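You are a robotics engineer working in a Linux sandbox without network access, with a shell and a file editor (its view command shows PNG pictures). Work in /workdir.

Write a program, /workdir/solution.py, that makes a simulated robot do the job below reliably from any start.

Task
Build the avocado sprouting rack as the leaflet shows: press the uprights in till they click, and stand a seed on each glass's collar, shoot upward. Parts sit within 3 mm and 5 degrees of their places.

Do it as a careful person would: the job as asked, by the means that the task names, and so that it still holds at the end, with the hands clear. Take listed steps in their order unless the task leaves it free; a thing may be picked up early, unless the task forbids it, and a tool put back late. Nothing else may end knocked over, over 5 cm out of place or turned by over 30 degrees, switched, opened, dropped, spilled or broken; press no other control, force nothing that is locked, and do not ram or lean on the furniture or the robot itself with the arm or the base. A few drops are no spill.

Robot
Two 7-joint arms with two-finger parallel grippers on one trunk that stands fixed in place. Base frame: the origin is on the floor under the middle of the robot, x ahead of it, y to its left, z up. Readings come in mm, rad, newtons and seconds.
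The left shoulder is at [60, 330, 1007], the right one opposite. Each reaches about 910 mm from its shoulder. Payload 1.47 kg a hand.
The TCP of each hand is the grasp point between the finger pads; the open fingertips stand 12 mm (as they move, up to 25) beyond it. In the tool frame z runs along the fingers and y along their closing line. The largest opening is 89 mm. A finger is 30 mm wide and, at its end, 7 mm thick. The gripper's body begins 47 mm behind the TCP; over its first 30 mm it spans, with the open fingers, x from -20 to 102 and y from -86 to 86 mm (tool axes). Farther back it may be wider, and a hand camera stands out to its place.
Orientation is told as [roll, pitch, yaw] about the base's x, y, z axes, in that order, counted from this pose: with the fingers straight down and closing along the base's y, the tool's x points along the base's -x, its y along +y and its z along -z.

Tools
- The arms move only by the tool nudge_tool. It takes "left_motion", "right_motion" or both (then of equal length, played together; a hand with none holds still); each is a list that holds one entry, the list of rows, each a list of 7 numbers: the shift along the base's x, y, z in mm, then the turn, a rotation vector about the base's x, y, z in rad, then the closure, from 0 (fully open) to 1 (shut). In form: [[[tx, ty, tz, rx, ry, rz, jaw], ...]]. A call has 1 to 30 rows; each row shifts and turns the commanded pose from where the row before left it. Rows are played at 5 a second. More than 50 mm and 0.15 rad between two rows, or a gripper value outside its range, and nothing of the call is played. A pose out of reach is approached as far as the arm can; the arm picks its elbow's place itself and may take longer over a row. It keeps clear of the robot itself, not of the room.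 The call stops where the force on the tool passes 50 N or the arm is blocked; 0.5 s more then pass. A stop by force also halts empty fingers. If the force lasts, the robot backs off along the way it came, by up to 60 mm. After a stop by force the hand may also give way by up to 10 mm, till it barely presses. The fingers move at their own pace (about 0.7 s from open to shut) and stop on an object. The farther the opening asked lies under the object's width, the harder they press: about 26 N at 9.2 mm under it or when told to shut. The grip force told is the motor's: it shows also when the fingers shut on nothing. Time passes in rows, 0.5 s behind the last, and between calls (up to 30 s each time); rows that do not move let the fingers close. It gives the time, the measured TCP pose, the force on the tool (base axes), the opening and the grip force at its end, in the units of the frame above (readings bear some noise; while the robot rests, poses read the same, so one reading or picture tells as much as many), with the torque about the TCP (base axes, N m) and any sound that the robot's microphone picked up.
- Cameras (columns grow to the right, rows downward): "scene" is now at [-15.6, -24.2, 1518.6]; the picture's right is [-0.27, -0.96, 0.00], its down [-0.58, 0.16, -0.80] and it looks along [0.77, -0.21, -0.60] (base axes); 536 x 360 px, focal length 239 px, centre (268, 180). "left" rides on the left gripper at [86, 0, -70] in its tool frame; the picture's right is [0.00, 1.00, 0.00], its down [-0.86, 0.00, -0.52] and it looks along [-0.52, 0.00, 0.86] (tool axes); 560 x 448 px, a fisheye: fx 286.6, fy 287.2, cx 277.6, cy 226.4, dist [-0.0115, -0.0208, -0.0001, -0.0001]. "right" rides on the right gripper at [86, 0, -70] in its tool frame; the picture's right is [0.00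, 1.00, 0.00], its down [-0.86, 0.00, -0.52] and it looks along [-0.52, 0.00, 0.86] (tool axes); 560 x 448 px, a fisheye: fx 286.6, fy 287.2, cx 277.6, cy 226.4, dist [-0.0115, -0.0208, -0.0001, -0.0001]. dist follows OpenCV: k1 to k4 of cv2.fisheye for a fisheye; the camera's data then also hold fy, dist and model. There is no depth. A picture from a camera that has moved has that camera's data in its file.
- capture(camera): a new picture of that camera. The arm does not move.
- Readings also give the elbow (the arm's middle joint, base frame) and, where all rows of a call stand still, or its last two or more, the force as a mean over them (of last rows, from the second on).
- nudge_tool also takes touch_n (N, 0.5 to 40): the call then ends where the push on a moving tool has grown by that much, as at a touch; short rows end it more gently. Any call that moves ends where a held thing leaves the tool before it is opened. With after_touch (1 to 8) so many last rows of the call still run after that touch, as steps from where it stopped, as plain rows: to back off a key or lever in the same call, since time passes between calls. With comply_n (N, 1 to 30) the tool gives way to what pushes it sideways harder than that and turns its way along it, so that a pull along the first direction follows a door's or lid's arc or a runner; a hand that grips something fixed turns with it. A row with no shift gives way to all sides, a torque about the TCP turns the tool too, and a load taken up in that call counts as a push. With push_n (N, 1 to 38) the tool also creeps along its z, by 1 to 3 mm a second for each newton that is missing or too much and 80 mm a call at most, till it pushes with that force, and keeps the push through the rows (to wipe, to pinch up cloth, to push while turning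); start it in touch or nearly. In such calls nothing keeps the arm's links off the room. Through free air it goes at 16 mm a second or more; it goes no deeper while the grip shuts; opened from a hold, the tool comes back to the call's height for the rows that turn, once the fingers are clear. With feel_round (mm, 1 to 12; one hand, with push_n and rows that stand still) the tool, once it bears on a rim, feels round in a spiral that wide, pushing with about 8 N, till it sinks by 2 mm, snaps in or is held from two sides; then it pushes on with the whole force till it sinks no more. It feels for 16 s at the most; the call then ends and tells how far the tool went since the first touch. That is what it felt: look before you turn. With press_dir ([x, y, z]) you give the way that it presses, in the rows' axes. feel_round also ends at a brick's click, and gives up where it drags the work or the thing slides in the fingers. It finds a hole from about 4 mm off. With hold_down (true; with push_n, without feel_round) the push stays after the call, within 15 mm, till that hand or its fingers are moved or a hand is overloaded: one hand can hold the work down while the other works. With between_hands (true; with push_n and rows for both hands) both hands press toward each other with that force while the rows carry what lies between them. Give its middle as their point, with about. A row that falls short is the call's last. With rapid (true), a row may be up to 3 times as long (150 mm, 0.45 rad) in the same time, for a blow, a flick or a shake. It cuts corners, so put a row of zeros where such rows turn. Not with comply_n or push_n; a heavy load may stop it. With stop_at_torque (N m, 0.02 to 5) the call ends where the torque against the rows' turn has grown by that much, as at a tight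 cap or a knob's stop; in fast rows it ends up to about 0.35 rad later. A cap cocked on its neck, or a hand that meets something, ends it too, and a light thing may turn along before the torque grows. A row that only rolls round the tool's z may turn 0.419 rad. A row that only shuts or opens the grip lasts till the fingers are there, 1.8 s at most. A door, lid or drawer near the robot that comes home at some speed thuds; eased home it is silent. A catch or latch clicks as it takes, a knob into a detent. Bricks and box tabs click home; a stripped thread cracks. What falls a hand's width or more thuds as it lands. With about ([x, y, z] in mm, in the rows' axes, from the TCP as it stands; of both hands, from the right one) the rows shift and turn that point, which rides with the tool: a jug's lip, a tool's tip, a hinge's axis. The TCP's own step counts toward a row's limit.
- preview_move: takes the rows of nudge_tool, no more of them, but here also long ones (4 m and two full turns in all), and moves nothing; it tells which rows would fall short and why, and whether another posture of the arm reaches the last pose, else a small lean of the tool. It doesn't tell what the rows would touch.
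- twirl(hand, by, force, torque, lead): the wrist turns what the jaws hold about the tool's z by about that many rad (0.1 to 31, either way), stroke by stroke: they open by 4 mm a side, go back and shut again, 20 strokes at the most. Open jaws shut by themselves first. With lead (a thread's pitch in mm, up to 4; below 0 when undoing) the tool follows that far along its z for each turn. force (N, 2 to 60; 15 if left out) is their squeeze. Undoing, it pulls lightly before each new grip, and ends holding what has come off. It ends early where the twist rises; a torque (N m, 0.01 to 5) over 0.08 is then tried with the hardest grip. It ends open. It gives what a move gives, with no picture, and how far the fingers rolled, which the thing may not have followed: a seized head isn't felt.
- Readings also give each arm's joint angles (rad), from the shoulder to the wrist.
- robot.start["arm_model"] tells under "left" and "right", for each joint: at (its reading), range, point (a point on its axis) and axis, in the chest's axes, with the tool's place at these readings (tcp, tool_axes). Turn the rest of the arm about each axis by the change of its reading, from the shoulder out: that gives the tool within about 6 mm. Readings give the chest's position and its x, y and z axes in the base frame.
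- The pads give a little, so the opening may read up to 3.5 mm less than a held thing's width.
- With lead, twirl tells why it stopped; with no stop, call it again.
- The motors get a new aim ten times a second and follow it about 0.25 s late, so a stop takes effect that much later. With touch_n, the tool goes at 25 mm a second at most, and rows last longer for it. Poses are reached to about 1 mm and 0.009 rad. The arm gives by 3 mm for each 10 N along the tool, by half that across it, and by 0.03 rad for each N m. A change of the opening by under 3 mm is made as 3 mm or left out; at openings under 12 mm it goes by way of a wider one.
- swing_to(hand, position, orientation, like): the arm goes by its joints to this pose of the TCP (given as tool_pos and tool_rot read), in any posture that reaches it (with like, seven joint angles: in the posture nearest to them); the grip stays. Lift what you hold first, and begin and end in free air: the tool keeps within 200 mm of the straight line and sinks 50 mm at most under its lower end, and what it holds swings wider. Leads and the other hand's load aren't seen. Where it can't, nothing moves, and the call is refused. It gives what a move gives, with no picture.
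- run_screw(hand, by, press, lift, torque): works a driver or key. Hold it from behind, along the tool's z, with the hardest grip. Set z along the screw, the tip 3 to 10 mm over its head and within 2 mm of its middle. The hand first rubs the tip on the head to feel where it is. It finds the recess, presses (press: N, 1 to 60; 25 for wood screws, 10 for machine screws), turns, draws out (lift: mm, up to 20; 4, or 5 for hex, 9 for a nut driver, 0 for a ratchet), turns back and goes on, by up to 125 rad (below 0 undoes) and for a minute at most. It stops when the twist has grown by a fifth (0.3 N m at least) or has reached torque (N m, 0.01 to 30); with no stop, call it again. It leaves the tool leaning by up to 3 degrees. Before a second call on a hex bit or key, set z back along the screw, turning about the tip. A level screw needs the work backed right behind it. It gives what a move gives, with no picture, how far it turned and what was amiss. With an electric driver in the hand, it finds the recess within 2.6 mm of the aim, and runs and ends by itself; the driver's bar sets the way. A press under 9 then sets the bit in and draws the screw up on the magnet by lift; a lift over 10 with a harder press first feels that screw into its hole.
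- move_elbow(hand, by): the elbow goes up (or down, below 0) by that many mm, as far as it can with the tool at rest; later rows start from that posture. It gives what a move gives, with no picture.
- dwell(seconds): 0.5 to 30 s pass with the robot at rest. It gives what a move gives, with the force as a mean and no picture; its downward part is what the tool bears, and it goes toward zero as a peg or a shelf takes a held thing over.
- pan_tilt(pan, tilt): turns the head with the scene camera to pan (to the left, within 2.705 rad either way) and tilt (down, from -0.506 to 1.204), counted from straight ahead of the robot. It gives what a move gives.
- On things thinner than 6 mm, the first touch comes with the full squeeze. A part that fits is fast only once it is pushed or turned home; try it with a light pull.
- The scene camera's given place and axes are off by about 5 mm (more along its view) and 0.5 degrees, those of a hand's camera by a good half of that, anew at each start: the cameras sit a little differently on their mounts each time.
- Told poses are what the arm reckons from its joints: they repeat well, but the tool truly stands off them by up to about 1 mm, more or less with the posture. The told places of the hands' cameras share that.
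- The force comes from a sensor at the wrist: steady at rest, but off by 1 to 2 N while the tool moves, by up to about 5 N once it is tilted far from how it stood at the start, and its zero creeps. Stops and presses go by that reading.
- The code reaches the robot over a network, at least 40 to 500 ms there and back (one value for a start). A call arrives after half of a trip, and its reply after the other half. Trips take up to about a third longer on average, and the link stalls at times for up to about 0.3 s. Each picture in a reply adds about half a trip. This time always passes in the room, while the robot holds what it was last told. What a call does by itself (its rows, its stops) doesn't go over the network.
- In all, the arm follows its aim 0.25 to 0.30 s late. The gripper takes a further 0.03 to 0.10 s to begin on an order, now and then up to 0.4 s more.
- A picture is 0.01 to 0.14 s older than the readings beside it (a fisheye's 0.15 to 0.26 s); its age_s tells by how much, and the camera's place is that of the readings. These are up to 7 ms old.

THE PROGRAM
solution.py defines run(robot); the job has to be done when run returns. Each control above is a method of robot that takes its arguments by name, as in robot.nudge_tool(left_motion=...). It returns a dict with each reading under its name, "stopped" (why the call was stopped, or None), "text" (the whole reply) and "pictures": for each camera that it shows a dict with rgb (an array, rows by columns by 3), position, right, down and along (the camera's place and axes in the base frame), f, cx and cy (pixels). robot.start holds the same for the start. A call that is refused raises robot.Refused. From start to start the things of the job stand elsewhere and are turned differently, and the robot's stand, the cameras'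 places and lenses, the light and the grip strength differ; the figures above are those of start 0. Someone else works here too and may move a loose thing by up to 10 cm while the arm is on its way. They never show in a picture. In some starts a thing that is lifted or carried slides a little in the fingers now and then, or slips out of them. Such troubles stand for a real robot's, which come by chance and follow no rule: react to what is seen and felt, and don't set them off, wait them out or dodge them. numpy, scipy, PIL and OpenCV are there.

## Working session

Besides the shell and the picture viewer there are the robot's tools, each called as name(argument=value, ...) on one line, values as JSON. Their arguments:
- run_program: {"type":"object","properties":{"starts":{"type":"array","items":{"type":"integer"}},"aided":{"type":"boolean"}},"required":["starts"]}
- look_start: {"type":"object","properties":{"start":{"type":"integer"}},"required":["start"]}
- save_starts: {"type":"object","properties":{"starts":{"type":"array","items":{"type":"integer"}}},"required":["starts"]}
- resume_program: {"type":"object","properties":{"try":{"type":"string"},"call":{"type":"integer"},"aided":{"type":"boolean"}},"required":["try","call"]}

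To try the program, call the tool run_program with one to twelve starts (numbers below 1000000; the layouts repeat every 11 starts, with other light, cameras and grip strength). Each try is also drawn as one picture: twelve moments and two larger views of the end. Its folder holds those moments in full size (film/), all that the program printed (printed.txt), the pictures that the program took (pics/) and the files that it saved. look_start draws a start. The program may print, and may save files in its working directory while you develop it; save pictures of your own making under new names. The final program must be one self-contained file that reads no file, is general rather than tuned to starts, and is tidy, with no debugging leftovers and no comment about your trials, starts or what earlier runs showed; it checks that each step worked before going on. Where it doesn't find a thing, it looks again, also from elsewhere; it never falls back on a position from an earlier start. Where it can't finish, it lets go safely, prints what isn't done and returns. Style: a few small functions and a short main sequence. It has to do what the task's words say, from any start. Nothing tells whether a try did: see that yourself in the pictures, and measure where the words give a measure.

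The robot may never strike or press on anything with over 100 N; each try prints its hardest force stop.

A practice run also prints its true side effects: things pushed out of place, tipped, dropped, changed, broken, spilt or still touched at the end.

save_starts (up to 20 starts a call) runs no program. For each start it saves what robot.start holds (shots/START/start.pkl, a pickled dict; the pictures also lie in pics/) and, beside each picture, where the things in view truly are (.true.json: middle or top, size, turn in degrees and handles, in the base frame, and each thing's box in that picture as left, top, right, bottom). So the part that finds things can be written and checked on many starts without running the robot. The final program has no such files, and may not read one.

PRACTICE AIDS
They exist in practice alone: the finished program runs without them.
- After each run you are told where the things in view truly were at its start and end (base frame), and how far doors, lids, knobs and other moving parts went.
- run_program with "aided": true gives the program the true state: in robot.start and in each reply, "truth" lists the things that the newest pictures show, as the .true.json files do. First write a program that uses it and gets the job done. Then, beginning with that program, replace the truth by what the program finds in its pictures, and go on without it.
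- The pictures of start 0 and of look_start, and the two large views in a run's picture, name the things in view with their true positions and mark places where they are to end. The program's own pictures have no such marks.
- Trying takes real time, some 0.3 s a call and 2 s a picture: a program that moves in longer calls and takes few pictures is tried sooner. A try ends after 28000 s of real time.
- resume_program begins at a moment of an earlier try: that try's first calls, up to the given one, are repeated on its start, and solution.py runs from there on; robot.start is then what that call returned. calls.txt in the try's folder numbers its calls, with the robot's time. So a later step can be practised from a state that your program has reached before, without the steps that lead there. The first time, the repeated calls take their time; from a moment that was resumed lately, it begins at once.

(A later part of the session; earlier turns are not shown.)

View /workdir/pics/a.png

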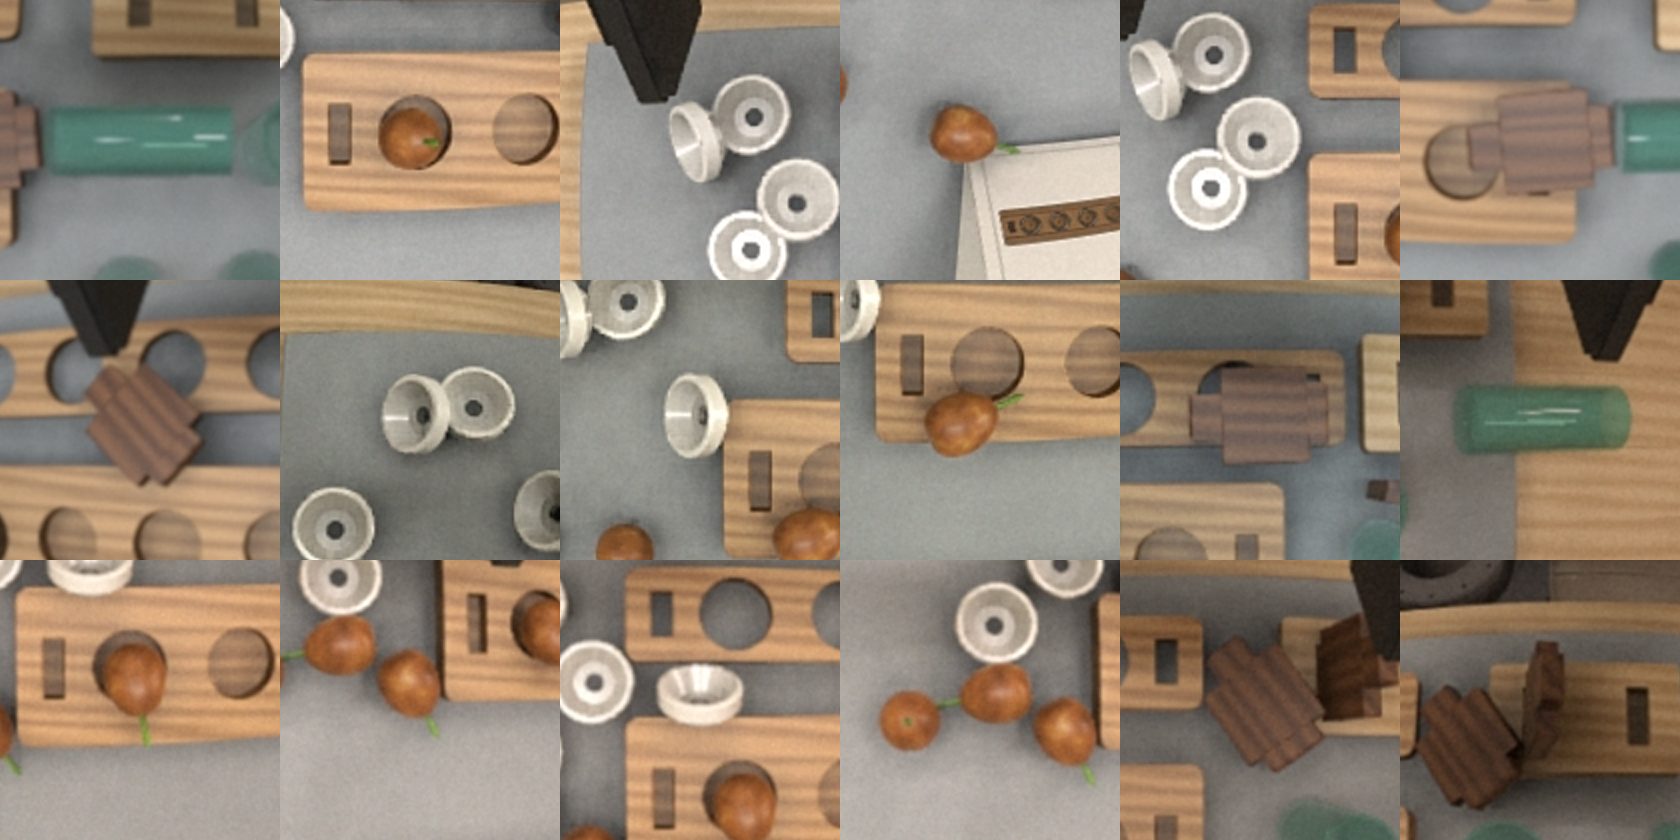

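```bash
cd /workdir; ls dev; sed -n 1,420p dev/main.py
```

```text
aided.py
base_exp.py
bias.py
drop.py
fallen.py
hooks.py
kin.py
lg.sh
lib.py
main.py
main_v1.py
main_v2.py
mk.sh
mont.py
mounts.pkl
rp.py
vision.py
vt.py
"""Builds the avocado sprouting rack: two uprights, the rail, then four glasses, collars and seeds.

Every part is found and measured by fitting its outline to the pictures. Poses are 4 x 4 matrices
in mm; a part's frame has its origin at its foot, z up and y along the line that the fingers close on.
"""
from collections import namedtuple
from contextlib import suppress
from dataclasses import dataclass

import cv2
import numpy as np
from scipy.spatial.distance import cdist
from scipy.spatial.transform import Rotation


class Trouble(Exception):
    """A step did not go as planned, but may be tried again."""


class Unfinished(Exception):
    """The job cannot be finished."""


# ---------------------------------------------------------------- geometry

def frame(position=(0, 0, 0), turn=(0, 0, 0)):
    pose = np.eye(4)
    pose[:3, :3] = Rotation.from_rotvec(turn, degrees=True).as_matrix()
    pose[:3, 3] = position
    return pose


def level(position=(0, 0, 0), yaw=0.0):
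    return frame(position, (0, 0, yaw))


def up(height):
    return frame((0, 0, height))


def hand(lean):
    """A hand that points down, leaning forward by `lean` degrees, with its camera in front."""
    return frame(turn=(0, -lean, 0)) @ frame(turn=(180, 0, 0))


def carry(pose, points):
    return np.asarray(points, float) @ pose[:3, :3].T + pose[:3, 3]


def yaw_of(pose):
    return np.degrees(np.arctan2(pose[1, 0], pose[0, 0]))


def levelled(pose):
    return level(pose[:3, 3], yaw_of(pose))


def apart(a, b):
    """Horizontal distance of two poses."""
    return np.linalg.norm(a[:2, 3] - b[:2, 3])


def unit(v):
    return v / np.linalg.norm(v, axis=-1, keepdims=True)


def grid(xs, ys, zs):
    return np.array([(x, y, z) for x in xs for y in ys for z in zs], float)


def ring(radius, z, x=0.0):
    angle = np.linspace(0, 2 * np.pi, 40, endpoint=False)
    return np.c_[x + radius * np.cos(angle), radius * np.sin(angle), np.full(40, z)]


inv = np.linalg.inv


# ---------------------------------------------------------------- the parts

# A convex shape, and the mix of red, green and blue that rises from its inside to its outside (ANY: any change).
Outline = namedtuple('Outline', 'points rise solid', defaults=[False])
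ANY, RED, CYAN, GREY = np.array([(0, 0, 0), (1, 0, 0), (0, 1, 1), (1 / 3, 1 / 3, 1 / 3)])
UNGREEN, UNBROWN, UNLEAFY, UNWALNUT = np.array([(2.5, -2.5, 0), (-0.85, 0, 1), (0.5, -1.5, 1), (-0.2, 0.5, 0.4)])
HOLES, SLOTS = (-105, -35, 35, 105), (-150, 150)


@dataclass(eq=False)
class Part:
    name: str
    outlines: list          # what shows of it on the table
    bulk: np.ndarray        # points on its upper side, for keeping clear of it
    seats: tuple            # where it belongs, in the frame of the rack's base
    on: 'Part' = None       # the part that it is lined up with
    in_hand: list = None    # what shows of it in the fingers, if that differs
    in_rack: list = None    # what shows of it in its seat, if that differs
    entry: float = 0        # how far it sinks from meeting the rack to its seat
    short: float = 4        # how far above its seat a touch still counts as home
    width: float = 0        # between the finger pads
    hold: float = 0         # height at which the pads hold it
    low: float = 0          # height of the lowest corner of the fingers
    lean: int = 10          # least lean of the hand
    stage: float = 70       # how far in front of its seat it is measured in the fingers
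    rest: float = 0         # height of its foot over the table as it is laid out
    round: bool = True
    snug: bool = False      # whether it fits so closely that it may catch on the rim

    def __post_init__(self):
        self.in_hand, self.in_rack = self.in_hand or self.outlines, self.in_rack or self.outlines
        self.top, self.radius = self.bulk[:, 2].max(), np.hypot(*self.bulk[:, :2].T).max()

    def body(self, pose):
        return carry(pose, np.r_[self.bulk, self.bulk * (1, 1, 0)] * 1.05)


def board(width, top, hole, slot_x, slot_y):
    """Outlines and bulk of a board with four round holes and two slots."""
    outlines = [Outline(grid((-172, 172), (-width / 2, width / 2), [top]), ANY)]
    outlines += [Outline(ring(hole / 2, top, x), RED) for x in HOLES]
    outlines += [Outline(grid((x - slot_x / 2, x + slot_x / 2), (-slot_y / 2, slot_y / 2), [top]), RED) for x in SLOTS]
    return outlines, grid(np.linspace(-172, 172, 44), np.linspace(-width / 2, width / 2, 9), [top])


def turned(*profile):
    """Points of a round body with the given (radius, height) profile."""
    return np.vstack([ring(radius, z) for radius, z in profile])


def seats(places, height, yaw=0):
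    return tuple(level((x, 0, height), yaw) for x in places)


GLASS_RIM = Outline(ring(21, 104), UNGREEN)
EGG = Outline(turned((8, 1), (14, 7), (16.8, 13), (17.7, 19), (16.8, 26), (14, 34), (9, 41)), UNBROWN)

BASE = Part('base', *board(96, 20, 44, 12.5, 36.5), seats([0], 0), round=False)
UPRIGHT = Part('upright',
               [Outline(grid((-x, x), (-6, 6), zs), UNWALNUT, True) for x, zs in ((18, (0, 12)), (28, (12, 62)), (13, (62, 81)))],
               np.r_[grid((-28, -20, 20, 28), (-6, 6), [62]), grid((-13, -4, 4, 13), (-6, 6), [81])],
               seats(SLOTS, 8, 90), BASE, entry=12, short=5, width=12, hold=52, low=24, stage=-12, rest=6, round=False, snug=True)
RAIL = Part('rail', *board(58, 12, 45, 13.5, 28), seats([0], 70), BASE,
            entry=19, width=58, hold=6, low=1, lean=0, stage=95, round=False)
GLASS = Part('glass', [GLASS_RIM, Outline(turned((21, 0), (21, 104)), UNGREEN)], ring(21, 104), seats(HOLES, 7), RAIL,
             in_hand=[GLASS_RIM, Outline(ring(16.3, 4), -CYAN)], in_rack=[GLASS_RIM],
             entry=75, short=6, width=42, hold=94, low=79, lean=38, snug=True)
COLLAR = Part('collar', [Outline(ring(24.5, 19), -GREY), Outline(ring(6, 6), GREY)], ring(24.5, 19), seats(HOLES, 103), GLASS,
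              in_hand=[Outline(ring(r, z), ANY) for r, z in ((24.5, 19), (21, 19), (12.3, 6), (6, 6))],
              entry=8, short=5, width=49, hold=16.5, low=2)
SEED = Part('seed', [EGG], turned((18, 25), (10, 42), (6, 62))[::2], seats(HOLES, 109), COLLAR,
            in_hand=[EGG, Outline(turned((1.5, 43), (2, 56), (0.5, 62)), UNLEAFY)],
            entry=13, short=13, width=36, hold=19, low=5)
STEPS = (UPRIGHT, RAIL, GLASS, COLLAR, SEED)


def moved(outlines, pose):
    return [outline._replace(points=carry(pose, outline.points)) for outline in outlines]


# ---------------------------------------------------------------- seeing

def project(pic, points):
    rays = np.asarray(points, float) - pic['position']
    x, y, z = rays @ pic['right'], rays @ pic['down'], rays @ pic['along']
    spread = 1 / z
    if 'dist' in pic:
        radius = np.hypot(x, y) + 1e-9
        angle = np.arctan2(radius, z)
        spread = angle * np.polyval([*pic['dist'][::-1], 1], angle ** 2) / radius
    return np.stack([pic['cx'] + pic['f'] * x * spread, pic['cy'] + pic.get('fy', pic['f']) * y * spread], -1)


def colours(pic, points):
    pixels = project(pic, points).astype(np.float32)
    return cv2.remap(pic['rgb'], pixels[..., 0], pixels[..., 1], cv2.INTER_LINEAR)


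def shifted(pic, motion):
    """The same picture with its camera moved."""
    axes = {name: motion[:3, :3] @ pic[name] for name in ('right', 'down', 'along')}
    return {**pic, **axes, 'position': carry(motion, pic['position'])}


def silhouette(points, eye):
    """Corners of a convex shape as seen from `eye`, and the outward direction of each side."""
    rays = points - eye
    axis = unit(unit(rays).mean(0))
    across = unit(np.cross(axis, (0.6, 0.8, 0.01)))
    flat = rays @ np.c_[across, np.cross(axis, across)] / (rays @ axis)[:, None]
    corners = points[cv2.convexHull(flat.astype(np.float32), returnPoints=False)[:, 0]]
    outward = unit(np.cross(corners - eye, np.roll(corners, -1, 0) - eye))
    return corners, outward * -np.sign(outward @ axis)[:, None]


def hidden(points, bodies, eye, margin):
    result = np.zeros(len(points), bool)
    for body in bodies:
        result |= ((points - eye) @ silhouette(body, eye)[1].T < margin).all(1)
    return result


def edge_points(outlines, pose, eye):
    """Points along the outlines, with their outward directions and colour mixes."""
    rows = []
    for outline in outlines:
        corners, outward = silhouette(carry(pose, outline.points), eye)
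        sides = np.roll(corners, -1, 0) - corners
        lengths = np.linalg.norm(sides, axis=1)
        ends = np.cumsum(lengths)
        run = np.arange(1, ends[-1], 2.0)
        side = np.searchsorted(ends, run)
        points = corners[side] + sides[side] * (1 - (ends[side] - run) / lengths[side])[:, None]
        others = [carry(pose, o.points) for o in outlines if o.solid and o is not outline]
        rows.append(np.c_[points, outward[side], np.tile(outline.rise, (len(run), 1))][~hidden(points, others, eye, 0.3)])
    return np.hsplit(np.vstack(rows), 3)


def in_view(pic, points):
    u, v = project(pic, points).T
    inside = (np.hypot(u - pic['cx'], v - pic['cy']) < 275) & (v > 8) & (v < 0.87 * len(pic['rgb']))
    return inside & ~hidden(points, pic['blockers'], pic['position'], 1.5)


def contrast(inner, outer, rise):
    change = np.where(rise.any(-1), ((outer - inner) * rise).sum(-1), np.linalg.norm(outer - inner, axis=-1) * 0.7)
    return change / (inner.mean(-1) + outer.mean(-1) + 40)


def edge_offsets(pic, points, outward, rise, reach):
    """For each point: how many pixels outward the best edge lies, its contrast, and a pixel's size in mm."""
    pixel = np.linalg.norm(points - pic['position'], axis=1, keepdims=True) / pic['f']
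    steps = np.arange(-reach - 1.5, reach + 1.6, 0.5)
    sideways = np.cross(outward, unit(points - pic['position'])) * pixel
    lines = points[:, None] + (outward * pixel)[:, None] * steps[:, None]
    rgb = sum(colours(pic, lines + k * sideways[:, None]) for k in (-1.5, 0, 1.5)) / 3
    strength, steps = contrast(rgb[:, :-4], rgb[:, 4:], rise[:, None]), steps[2:-2]
    best = 1 + (strength * (1 - 0.5 * (steps / (reach + 1)) ** 2))[:, 1:-1].argmax(1)
    before, peak, after = (strength[np.arange(len(points)), best + k] for k in (-1, 0, 1))
    between = np.clip(0.25 * (after - before) / np.maximum(2 * peak - before - after, 1e-6), -0.5, 0.5)
    return steps[best] + between, peak, pixel


def fit(pics, outlines, guess, slack, reaches=(10, 7, 5, 3, 2, 2)):
    """Draws `guess` onto the edges in the pictures; `slack` is its doubt along and about its own axes.

    Returns the pose and the share of the outline that lies on an edge.
    """
    stiffness = np.asarray(slack, float) ** -2
    axes, change = guess[:3, :3], np.zeros(6)
    for reach in reaches:
        pose, rows = guess @ frame(change[:3], change[3:]), []
        for pic in pics:
            points, outward, rise = edge_points(outlines, pose, pic['position'])
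            shown = in_view(pic, points)
            if shown.sum() >= 12:
                points, outward = points[shown], outward[shown]
                offsets, peaks, pixel = edge_offsets(pic, points, outward, rise[shown], reach)
                lever = np.radians(np.cross(points - pose[:3, 3], outward))
                rows.append(np.c_[outward @ axes / pixel, lever @ axes / pixel, offsets, peaks])
        if not rows:
            return guess, 0.0
        rows = np.vstack(rows)
        effect, offsets, clear, step = rows[:, :6], rows[:, 6], np.clip(rows[:, 7] / 0.07, 0, 1), np.zeros(6)
        for scale in (reach, reach / 2, reach / 4):
            misses = offsets - effect @ step
            weighted = effect.T * clear ** 2 / (1 + (misses / scale) ** 2) ** 2
            step = np.linalg.solve(weighted @ effect + np.diag(stiffness), weighted @ offsets - stiffness * change)
        change += step
    return guess @ frame(change[:3], change[3:]), np.mean(clear * (np.abs(misses) < 1))


def best_in_cell(pic, part, pose):
    """Score and pose of the best match among the shifts of `pose` by up to 30 mm."""
    step = 6 if part.radius > 100 else 4
    shifts = grid(*[np.arange(step / 2 - 30, 30, step)] * 2, [0])
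    points, outward, rise = edge_points(part.outlines, pose, pic['position'])
    some = np.linspace(0, len(points) - 1, 70).astype(int)
    inner, outer = (colours(pic, shifts[:, None] + (points + k * step * outward)[some]) for k in (-0.7, 0.7))
    scores = np.clip(contrast(inner, outer, rise[some]), -0.05, 0.15).mean(1)
    return scores.max(), frame(shifts[scores.argmax()]) @ pose


def candidates(pic, part, centre, span, yaws):
    """Standing poses of the part within `span` of the point `centre`, the most likely first."""
    cells = np.arange(30 - span, span, 60)
    scored = [best_in_cell(pic, part, level(cell, yaw)) for cell in centre + grid(cells, cells, [0]) for yaw in yaws]
    return distinct([s for s in scored if s[0] > 0.03], 12)


def distinct(scored, spacing):
    """The poses of (score, pose) pairs, best first, without those that lie close to a better one."""
    kept = []
    for _, pose in sorted(scored, key=lambda s: -s[0]):
        if all(apart(pose, other) > spacing for other in kept):
            kept.append(pose)
    return kept


def search(pic, part, centre, span, yaws=(0,), height_doubt=0.03):
    """All poses near `centre` at which the part's outline is clearly seen, the clearest first."""
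    found = []
    for guess in candidates(pic, part, centre, span, yaws)[:12]:
        pose, share = fit([pic], part.outlines, guess, (8, 8, height_doubt, 0.2, 0.2, 0.01 if part.round else 5))
        shown = in_view(pic, edge_points(part.outlines, pose, pic['position'])[0]).mean()
        found.append((share * min(1, shown / 0.6), levelled(pose)))
    return distinct([f for f in found if f[0] > 0.6], part.radius)


# ---------------------------------------------------------------- the arms

FULL_OPENING = 88.8
HOUSING = grid((-30, 40), (-62, 62), (-40, -120))


def tip(opening):
    """How far the fingertips stand beyond the TCP."""
    return np.sqrt(54.7 ** 2 - (opening / 2 - 9) ** 2) - 29.7


def fingers(opening):
    """The two fingers with their links, as convex bodies in the tool frame."""
    end, knuckle = tip(opening), (55 + 0.38 * opening, -33 - 0.27 * opening)
    one = np.r_[grid((-15, 0, 15), (opening / 2, opening / 2 + 7), (end, end - 20, end - 45)),
                grid((-15, 0, 15), [opening / 2 + 13], (end - 9, end - 22)),
                grid((-15, 0, 15), [opening / 2 + 19], [end - 40]),
                grid((-15, 0, 15), knuckle[:1], knuckle[1:])]
    return [one, one * (1, -1, 1)]


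def gripper(opening):
    """Points on the underside of the whole hand, in the tool frame."""
    return np.vstack([*fingers(opening), grid((-20, 8, 35), np.linspace(-55, 55, 9), [-47]),
                      grid([-55], (-30, 0, 30), [-85]), grid((75, 105), (-15, 15), [-55])])


def grip_on(part, lean):
    """Pose of the tool in the frame of the part that it holds."""
    ahead = (part.hold - part.low - 15 * np.sin(np.radians(lean))) / np.cos(np.radians(lean))
    return up(part.hold) @ hand(lean) @ up(ahead - tip(part.width))


class Arm:
    def __init__(self, robot, side):
        self.robot, self.side, self.sign = robot, side, 1 if side == 'left' else -1
        self.shoulder = np.array([60, 330 * self.sign, 1007.0])
        self.home = level((400, 470 * self.sign, 1020)) @ hand(10)
        self.part = None                # what it holds
        self.taken = self.grip = None   # the tool's pose in that part's frame: as it was taken, and as last measured
        self.closure, self.clicks = 0.0, 0
        self.note(robot.start)
        self.camera = carry(inv(self.tool), robot.start['pictures'][side]['position'])
        self.aim = self.tool[:3, 3].copy()

    def note(self, reply):
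        turn = Rotation.from_euler('xyz', reply[self.side + '_tool_rot']).as_rotvec(degrees=True)
        self.tool = frame(reply[self.side + '_tool_pos'], turn) @ frame(turn=(0, 180, 0))
        self.force = np.array(reply[self.side + '_ft_force'])
        self.opening = reply[self.side + '_gripper_width']
        self.clicks += any('heard' in line and ('snap' in line or 'click' in line)
                           for line in reply.get('text', '').splitlines())

    def reaches(self, tool, spare=20):
        wrist = carry(tool, (0, 0, -247)) - self.shoulder
        along = wrist @ tool[:3, 2]
        return np.hypot(along, np.sqrt(wrist @ wrist - along ** 2) - 76) < 648 - spare

    def within_reach(self, tool):
        """The tool pose, drawn toward the shoulder as far as the arm needs."""
        while not self.reaches(tool, 5):
            tool = frame(unit(self.shoulder - tool[:3, 3]) * (2, 2, 0)) @ tool
        return tool

    def bearing(self, pose):
        return np.degrees(np.arctan2(*(pose[:3, 3] - self.shoulder)[1::-1]))

    def swing_home(self):
        """Brings the arm into its working posture, with the camera in front."""
        angles = Rotation.from_matrix((self.home @ frame(turn=(0, 180, 0)))[:3, :3]).as_euler('xyz')
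        self.note(self.robot.swing_to(hand=self.side, position=self.home[:3, 3].tolist(),
                                      orientation=angles.tolist(), like=[0, 0, 0, 1.9, 0, 1.3, 0]))
        self.aim = self.tool[:3, 3].copy()

    def play(self, steps, **options):
        """Plays rows of shift and turn; returns why they were stopped, if they were."""
        for first in range(0, len(steps), 30):
            rows = np.array(steps[first:first + 30], float)
            motion = [[[*row, self.closure] for row in rows.tolist()]]
            reply = self.robot.nudge_tool(**{self.side + '_motion': motion}, **options)
            self.note(reply)
            if reply['stopped']:
                sideways = np.abs(rows[:, :2]).sum() > 0
                self.aim = np.r_[self.tool[:2, 3] if sideways else self.aim[:2], self.tool[2, 3]]
                return reply['stopped']
            self.aim = self.aim + rows[:, :3].sum(0)
        return None

    def move(self, *tools, opening=None, pace=35):
        """Moves through free air by way of the given tool poses and comes to rest."""
        if opening is not None:
            self.closure = float(1 - opening / FULL_OPENING)
        steps, place, axes = [], self.aim, self.tool[:3, :3]
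        for tool in tools:
            shift, turn = tool[:3, 3] - place, Rotation.from_matrix(tool[:3, :3] @ axes.T).as_rotvec()
            count = int(max(np.linalg.norm(shift) / pace, np.linalg.norm(turn) / 0.11)) + 1
            steps += [np.r_[shift, turn] / count] * count
            place, axes = tool[:3, 3], tool[:3, :3]
        stopped = self.play(steps + [np.zeros(6)] * 2)
        miss = self.tool[:3, 3] - self.aim
        self.aim = self.aim + miss * (0.25 if np.linalg.norm(miss) < 2 else 1)
        if stopped or np.linalg.norm(miss) > 5:
            raise Trouble(f'the {self.side} arm was {stopped or "kept from its aim"}')

    def shift(self, shift, pace, **options):
        count = int(np.linalg.norm(shift) / pace) + 1
        return self.play([np.r_[shift, 0, 0, 0] / count] * count, **options)

    def lower(self, height, pace, force):
        """Goes straight down to the given height of the TCP; returns whether a touch ended it."""
        return bool(self.shift((0, 0, height - self.aim[2]), pace, touch_n=force))

    def set_fingers(self, opening):
```

```bash
cd /workdir; sed -n 420,900p dev/main.py
```

```text
    def set_fingers(self, opening):
        self.closure = float(1 - opening / FULL_OPENING)
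        self.play([np.zeros(6)])

    def holds(self):
        return self.part is not None and -4 < self.opening - self.part.width < 2

    def check_held(self):
        if not self.holds():
            raise Trouble(f'the {self.part.name} is not in the fingers')

    def take(self, part, pose):
        self.set_fingers(0)
        self.part = part
        self.taken = self.grip = inv(pose) @ self.tool
        self.check_held()

    def let_go(self, part):
        """Opens the fingers and lifts them clear of the part."""
        self.set_fingers(max(self.opening, part.width + 10))
        self.part = None
        self.shift((0, 0, part.top - part.low + 20), 20)

    def finger_bodies(self):
        return [carry(self.tool, body) for body in fingers(self.opening)]

    def look(self):
        return {**picture(self.robot, self.side), 'position': carry(self.tool, self.camera), 'blockers': self.finger_bodies()}

    def calibrate(self, pic):
        """Learns the camera's true place from where its own open fingertips show; returns the corrected picture."""
        end, half = tip(self.opening) - 1.9, self.opening / 2
        pads = [Outline(grid((-14, 15), (s * half, s * (half + 7.4)), (end - 20, end)), GREY) for s in (1, -1)]
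        seen, share = fit([{**pic, 'blockers': []}], pads, self.tool, (5, 5, 5, 0.01, 0.01, 0.01), (20, 14, 10, 6, 4, 2, 2))
        if share < 0.4:
            raise Trouble(f'the {self.side} camera does not show its fingers')
        error = self.tool[:3, 3] - seen[:3, 3]
        self.camera += error @ self.tool[:3, :3]
        return shifted(pic, frame(error))


def picture(robot, camera):
    pic = robot.capture(camera=camera)['pictures'][camera]
    vectors = {name: np.array(pic[name], float) for name in ('position', 'right', 'down', 'along')}
    return {**pic, **vectors, 'rgb': np.asarray(pic['rgb'], np.float32), 'blockers': []}


# ---------------------------------------------------------------- the job

TABLE_HEIGHTS = (754, 739, 769, 724, 784)
# Where to look from, in the base's frame (x along it to the left, y toward the robot).
VIEWS = (((270, 30), (-280, 10)), ((150, 90), (-150, 90)), ((330, -20), (-330, -30)), ((260, 130), (-280, 130)))
# Small offsets from the seat for successive attempts at setting a part in.
NUDGES = ((0, 0), (0, 0), (0.9, 0), (-0.9, 0), (0, 0.9), (0, -0.9))
# Hops round the aim, for a part that stands on the rim of its hole.
HOPS = np.array([(0, 0, 0), (-1, 0, 0), (-0.5, 0.9, 0), (-0.5, -0.9, 0), (0.5, 0.9, 0), (0.5, -0.9, 0), (1, 0, 0)])
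# Ways in which a part may have shifted in the fingers: forward and down in mm, and its tilt in degrees.
SLIDES = [frame((x, 0, z), (0, tilt, 0)) for x, z, tilt in grid((0, -2, 2), (0, -4, -8, -12), (0, -3, 3, -6, 6, -9, 9))]


class Job:
    def __init__(self, robot):
        self.robot = robot
        self.arms = [Arm(robot, 'left'), Arm(robot, 'right')]
        self.base = None
        self.loose = {part: [] for part in STEPS}
        self.open = {part: list(part.seats) for part in STEPS}
        self.built = [(BASE, BASE.seats[0])]

    # -- keeping clear

    def obstacles(self, but=None):
        things = [(part, self.base @ seat) for part, seat in self.built]
        things += [(part, pose) for part in STEPS for pose in self.loose[part]]
        return np.vstack([carry(pose, part.bulk) for part, pose in things if pose is not but])

    def highest(self, start, end, radius):
        """The highest point of anything within `radius` of the way between two poses."""
        points = self.obstacles()
        way = np.linspace(start[:2, 3], end[:2, 3], 25)
        return points[cdist(points[:, :2], way).min(1) < radius, 2].max(initial=self.base[2, 3])

    def travel(self, arm, tool, opening=None):
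        """Goes up, across and down to a tool pose, with the hand and what it holds above everything on the way."""
        height = self.highest(arm.tool, tool, 110) + 45
        if arm.part:
            spare = 18 + 0.14 * arm.part.radius
            height = max(height, self.highest(arm.tool, tool, arm.part.radius + 30) + spare + arm.grip[2, 3])
        way = [arm.within_reach(up(max(0, height - pose[2, 3])) @ pose) for pose in (arm.tool, tool)]
        if opening is not None and way[0][2, 3] > arm.tool[2, 3]:
            arm.move(way.pop(0))
        arm.move(*way, tool, opening=opening)

    def other(self, arm):
        return self.arms[arm is self.arms[0]]

    def make_room(self, arm):
        other = self.other(arm)
        if apart(other.tool, other.home) > 20:
            self.travel(other, other.home, opening=60)

    # -- finding things

    def find_base(self):
        for pan, tilt in ((0, 0.75), (0.25, 0.6), (-0.25, 0.6)):
            self.robot.pan_tilt(pan=pan, tilt=tilt)
            pic = picture(self.robot, 'scene')
            for height in TABLE_HEIGHTS:
                found = search(pic, BASE, np.array([700, 0, height]), 240, np.arange(66, 115, 3), 2)
                if found:
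                    self.base = found[0]
                    return
        raise Trouble("the rack's base was not found")

    def view(self, arm, x, y):
        """Takes a picture straight down from above the point (x, y) of the base's frame."""
        self.make_room(arm)
        tool = arm.within_reach(self.base @ level((x, y, 250), -90) @ hand(31))
        self.travel(arm, tool, opening=None if arm.part else FULL_OPENING)
        return arm.look()

    def find_rack(self, pic):
        """Fixes the base's place from the rack's upper board in a picture taken above it."""
        upper, seat = [(part, seat) for part, seat in self.built if part in (BASE, RAIL)][-1]
        for lift in (0, 12, -12, 24, -24):
            centre = carry(self.base @ seat, (0, 0, lift))
            found = search(pic, upper, centre, 120, yaw_of(self.base) + np.arange(-15, 16, 3), 8)
            if found:
                self.base = found[0] @ inv(seat)
                return
        raise Trouble('the rack was not found from close by')

    def lying_about(self, pic, part):
        """The loose parts of one kind that the picture shows."""
        yaws = [0] if part.round else yaw_of(self.base @ part.seats[0]) + np.arange(-24, 25, 3 if part is RAIL else 8)
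        centre = np.r_[pic['position'][:2], self.base[2, 3] + part.rest]
        on_rack = carry(self.base, BASE.bulk)[:, :2]
        return [pose for pose in search(pic, part, centre, 210, yaws) if cdist(on_rack, [pose[:2, 3]]).min() > 10]

    def survey(self, parts):
        """Looks from more and more places until as many loose parts are known as there are open seats."""
        for part in parts:
            self.loose[part] = []
        for pair in VIEWS:
            for arm, (x, y) in sorted(zip(self.arms, pair), key=lambda v: apart(v[0].tool, v[0].home) < 20):
                missing = [part for part in parts if len(self.loose[part]) < len(self.open[part])]
                if not missing:
                    return
                pic = self.view(arm, x, y)
                for part in missing:
                    new = [p for p in self.lying_about(pic, part) if all(apart(p, old) > part.radius for old in self.loose[part])]
                    self.loose[part] = (self.loose[part] + new)[:len(self.open[part])]

    def sight_rack(self, pic, part, seat, bodies):
        """The base's pose as told by the part that `part` sits on, or None where that isn't seen."""
        index = min((i for i, (p, _) in enumerate(self.built) if p is part.on), key=lambda i: apart(self.built[i][1], seat))
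        under = self.built[index][1]
        bodies = bodies + [p.body(self.base @ s) for p, s in self.built if p.on is part.on]
        slack = (3, 3, 0.1, 0.01, 0.01, 0.01) if part.on.round else (3, 3, 0.5, 0.1, 0.1, 0.7)
        pose, share = fit([{**pic, 'blockers': pic['blockers'] + bodies}], part.on.in_rack, self.base @ under, slack)
        return pose @ inv(under) if share > 0.5 else None

    # -- choosing a grip

    def headings(self, arm, part, pose, lean, lift, opening, obstacles, spare):
        """(cost, pose turned to that heading) for each heading of the hand that the arm can reach."""
        grip, points, options = grip_on(part, lean), gripper(opening), []
        for turn in range(0, 360, 10 if part.round else 180):
            facing = pose @ level(yaw=turn)
            askew = abs((yaw_of(facing) - arm.bearing(pose) + 180) % 360 - 180)
            if askew < 110 and arm.reaches(facing @ grip, spare) and arm.reaches(up(lift) @ facing @ grip, spare):
                body = carry(facing @ grip, points)
                room = cdist(body[:, :2], obstacles[:, :2])[body[:, 2:] < obstacles[:, 2] + 1].min(initial=14)
                options.append((0.1 * askew + 0.5 * (14 - room) ** 2, facing))
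        return options

    def plan(self, part, seat):
        """Chooses the loose part, the arm, and the hand's lean and headings for picking it up and for setting it in."""
        plans, goal, rise = [], self.base @ seat, part.entry + 30
        for index, pose in enumerate(self.loose[part]):
            obstacles = self.obstacles(but=pose)
            near = [obstacles[cdist(obstacles[:, :2], [p[:2, 3]])[:, 0] < 150] for p in (pose, goal)]
            for arm in self.arms:
                for lean in range(part.lean, 46, 2):
                    takes = self.headings(arm, part, pose, lean, goal[2, 3] - pose[2, 3] + rise, part.width + 18, near[0], 20)
                    puts = takes and self.headings(arm, part, goal, lean, rise, part.width + 10, near[1], 35)
                    if puts:
                        take, put = (min(options, key=lambda o: o[0]) for options in (takes, puts))
                        cost = lean + take[0] + put[0] + 0.02 * abs(pose[1, 3] - arm.shoulder[1])
                        plans.append((cost, index, arm, lean, take[1], inv(self.base) @ put[1]))
        if not plans:
            raise Trouble(f'no {part.name} is within reach')
        return min(plans, key=lambda p: p[0])[1:]

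    # -- handling a part

    def pick(self, arm, part, pose, grip):
        """Looks at the part from just above it and again with the fingers round it; takes it and returns where it stood."""
        slack = (4, 4, 0.03, 0.05, 0.05, 0.01 if part.round else 2)
        self.travel(arm, up(part.top - part.low + 10) @ pose @ grip, opening=part.width + 18)
        seen, share = fit([arm.look()], part.outlines, pose, slack)
        if share < 0.5 or apart(seen, pose) > 8:
            raise Trouble(f'the {part.name} is not where it was seen')
        pose = levelled(seen)
        arm.move(up(part.top - part.low + 4) @ pose @ grip)
        if arm.lower((pose @ grip)[2, 3], 5, 5) and arm.tool[2, 3] > (pose @ grip)[2, 3] + 3:
            raise Trouble(f'the fingers met something on their way down to the {part.name}')
        seen, share = fit([arm.look()], part.outlines, pose, slack)
        if share < 0.4 or apart(seen, pose) > 3:
            raise Trouble(f'the {part.name} is not between the fingers')
        arm.take(part, levelled(seen))
        return levelled(seen)

    def measure(self, arm, seat):
        """Finds from new pictures where the rack is and how the held part lies; returns whether the rack was seen."""
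        part, pivot = arm.part, up(arm.part.hold)
        watcher = self.post_watcher(arm, seat) if part is UPRIGHT else None
        pics, held = [arm.look()], part.body(arm.tool @ inv(arm.grip))
        base = self.sight_rack(pics[0], part, seat, [held])
        if base is None:
            return False
        if watcher:
            side = watcher.look()
            other = self.sight_rack(side, part, seat, [held, *arm.finger_bodies(), carry(arm.tool, HOUSING)])
            if other is not None:
                side['blockers'] += [*arm.finger_bodies(), carry(arm.tool, HOUSING)]
                pics.append(shifted(side, base @ inv(other)))
        self.base = level((*base[:2, 3], self.base[2, 3]), yaw_of(base))
        outlines, taken = moved(part.in_hand, inv(pivot)), arm.tool @ inv(arm.taken) @ pivot
        fits = [fit(pics, outlines, taken @ slide, (3, 0.4, 3, 0.3, 4, 0.4), (6, 4, 3, 2, 2)) for slide in SLIDES]
        seen, share = max(fits, key=lambda f: f[1] + 0.04 * (f is fits[0]))
        if share > 0.45:
            arm.grip = pivot @ inv(seen) @ arm.tool
        return True

    def post_watcher(self, arm, seat):
        """Puts the other hand where its camera sees the held upright and its slot from the side."""
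        watcher = self.other(arm)
        place = level((self.base @ seat)[:3, 3], yaw_of(self.base) - 90 - 68 * watcher.sign)
        self.travel(watcher, place @ frame((-165, 0, 105)) @ hand(45), opening=FULL_OPENING)
        return watcher

    def set_in(self, arm, home):
        """Lowers the held part till it touches, hopping round on a rim; returns whether it ends in its seat."""
        part = arm.part
        for hop in HOPS if part.snug else HOPS[:1]:
            if hop.any():
                aside = home @ inv(arm.grip) @ frame(hop) @ arm.grip
                arm.move(up(arm.tool[2, 3] + 5 - aside[2, 3]) @ aside, pace=3)
            touched = arm.lower(home[2, 3] - 9, 2, 4 if part.round else 6)
            arm.check_held()
            if not touched or arm.tool[2, 3] < home[2, 3] + part.short:
                return touched
        return False

    def insert(self, arm, seat):
        """Carries the held part to its seat, lines it up and sets it in; tries again where it catches."""
        part = arm.part
        for dx, dy in NUDGES:
            self.travel(arm, arm.within_reach(self.base @ frame((0, part.stage, part.entry + 30)) @ seat @ arm.grip))
            if not self.measure(arm, seat):
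                self.find_rack(self.view(arm, 40 * arm.sign, 60))
                continue
            home = self.base @ frame((dx, dy, 0)) @ seat @ arm.grip
            if not arm.reaches(home, 5):
                break
            self.travel(arm, up(part.entry + 5) @ home)
            if self.set_in(arm, home):
                return True
            arm.move(up(part.entry + 20) @ home, pace=15)
        return False

    def put_back(self, arm, pose):
        """Sets the held part down where it stood or, if the way there is barred, on what lies below."""
        with suppress(Trouble):
            self.travel(arm, arm.within_reach(up(25) @ pose @ arm.grip))
        arm.lower((pose @ arm.grip)[2, 3] - 10, 2, 4)

    def press(self, arm, seat):
        """Presses on the upright with the shut fingertips till it clicks, steering against the arm's sideways give."""
        top = self.base @ seat @ up(UPRIGHT.top)
        tool = next(t for t in (top @ hand(lean) @ frame((15, 0, -tip(0))) for lean in range(8, 60, 2)) if arm.reaches(up(30) @ t))
        arm.move(up(25) @ tool)
        arm.set_fingers(0)
        arm.move(up(5) @ tool, pace=8)
        start, idle, clicks, sent = arm.tool[:3, 3], arm.force, self.clicks(), np.zeros(3)
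        for depth in range(7, 45, 3):
            give, force = arm.tool[:3, 3] - start - sent, arm.force - idle
            if self.clicks() > clicks or force[2] > 30:
                break
            drift = (give[:2] - 0.3 * force[:2]) / max(give[2], 4) * (give[2] + 3)
            arm.shift(np.r_[-drift, -depth] - sent, 2)
            sent = np.r_[-drift, -depth]
        arm.shift(-sent + (0, 0, 25), 10)

    def clicks(self):
        return sum(arm.clicks for arm in self.arms)

    def click_in(self, arm, seat, clicks):
        """Presses the upright till more than `clicks` clicks have been heard."""
        for _ in range(3):
            if self.clicks() == clicks:
                self.press(arm, seat)
        if self.clicks() == clicks:
            raise Unfinished('an upright does not click')

    def astray(self, arm, part, seat):
        """Looks at the part that was set in, if need be again from above; returns its pose if it sits badly."""
        goal, slack = self.base @ seat, (3, 3, 3, 1.5, 1.5, 0.01 if part.round else 1)
        for look in (arm.look, lambda: self.view(arm, seat[0, 3], 60)):
            seen, share = fit([look()], part.in_rack, goal, slack)
            if share > 0.5 and apart(seen, goal) < 3.5 and abs(seen[2, 3] - goal[2, 3]) < 5:
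                return None
        if share < 0.5:
            raise Trouble(f'the {part.name} is not seen in its place')
        return levelled(seen)

    def fit_part(self, part, seat):
        """Fetches one loose part and sets it into its seat; returns its pose if it sits badly."""
        index, arm, lean, pose, goal = self.plan(part, seat)
        self.make_room(arm)
        clicks, done = self.clicks(), False
        try:
            pose = self.pick(arm, part, pose, grip_on(part, lean))
            del self.loose[part][index]
            done = self.insert(arm, goal)
        finally:
            if arm.holds() and not done:
                self.put_back(arm, pose)
            arm.let_go(part)
        if not done:
            raise Trouble(f'the {part.name} does not go into its place')
        return self.click_in(arm, goal, clicks) if part is UPRIGHT else self.astray(arm, part, goal)

    def build(self, part):
        """Fills all seats of one kind of part, beginning with the one farthest from where the parts lie."""
        for _ in range(len(part.seats) + 6):
            try:
                if not self.loose[part]:
                    self.survey([part])
                if not self.loose[part]:
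                    raise Unfinished(f'no loose {part.name} can be found')
                self.open[part].sort(key=lambda seat: apart(self.base @ seat, self.loose[part][0]))
                astray = self.fit_part(part, self.open[part][-1])
            except Trouble as trouble:
                print(f'Looking again: {trouble}.')
                self.loose[part] = []
                continue
            if astray is not None:
                print(f'Taking the {part.name} again: it sits badly.')
                self.loose[part] = [astray]
                continue
            self.built.append((part, self.open[part].pop()))
            if not self.open[part]:
                return
        raise Unfinished(f'a {part.name} could not be put in place')


def run(robot):
    job = Job(robot)
    try:
        for arm in job.arms:
            arm.swing_home()
        job.find_base()
        for arm in job.arms:
            job.find_rack(arm.calibrate(job.view(arm, 40 * arm.sign, 20)))
        job.survey(STEPS)
        for part in STEPS:
            job.build(part)
        print('The rack is built.')
    except (Trouble, Unfinished, robot.Refused) as trouble:
        left = ', '.join(f'{len(seats)} x {part.name}' for part, seats in job.open.items() if seats)
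        print(f'Not done: {left} ({trouble}).')
    for arm in job.arms:
        with suppress(Trouble):
            job.make_room(arm)
```

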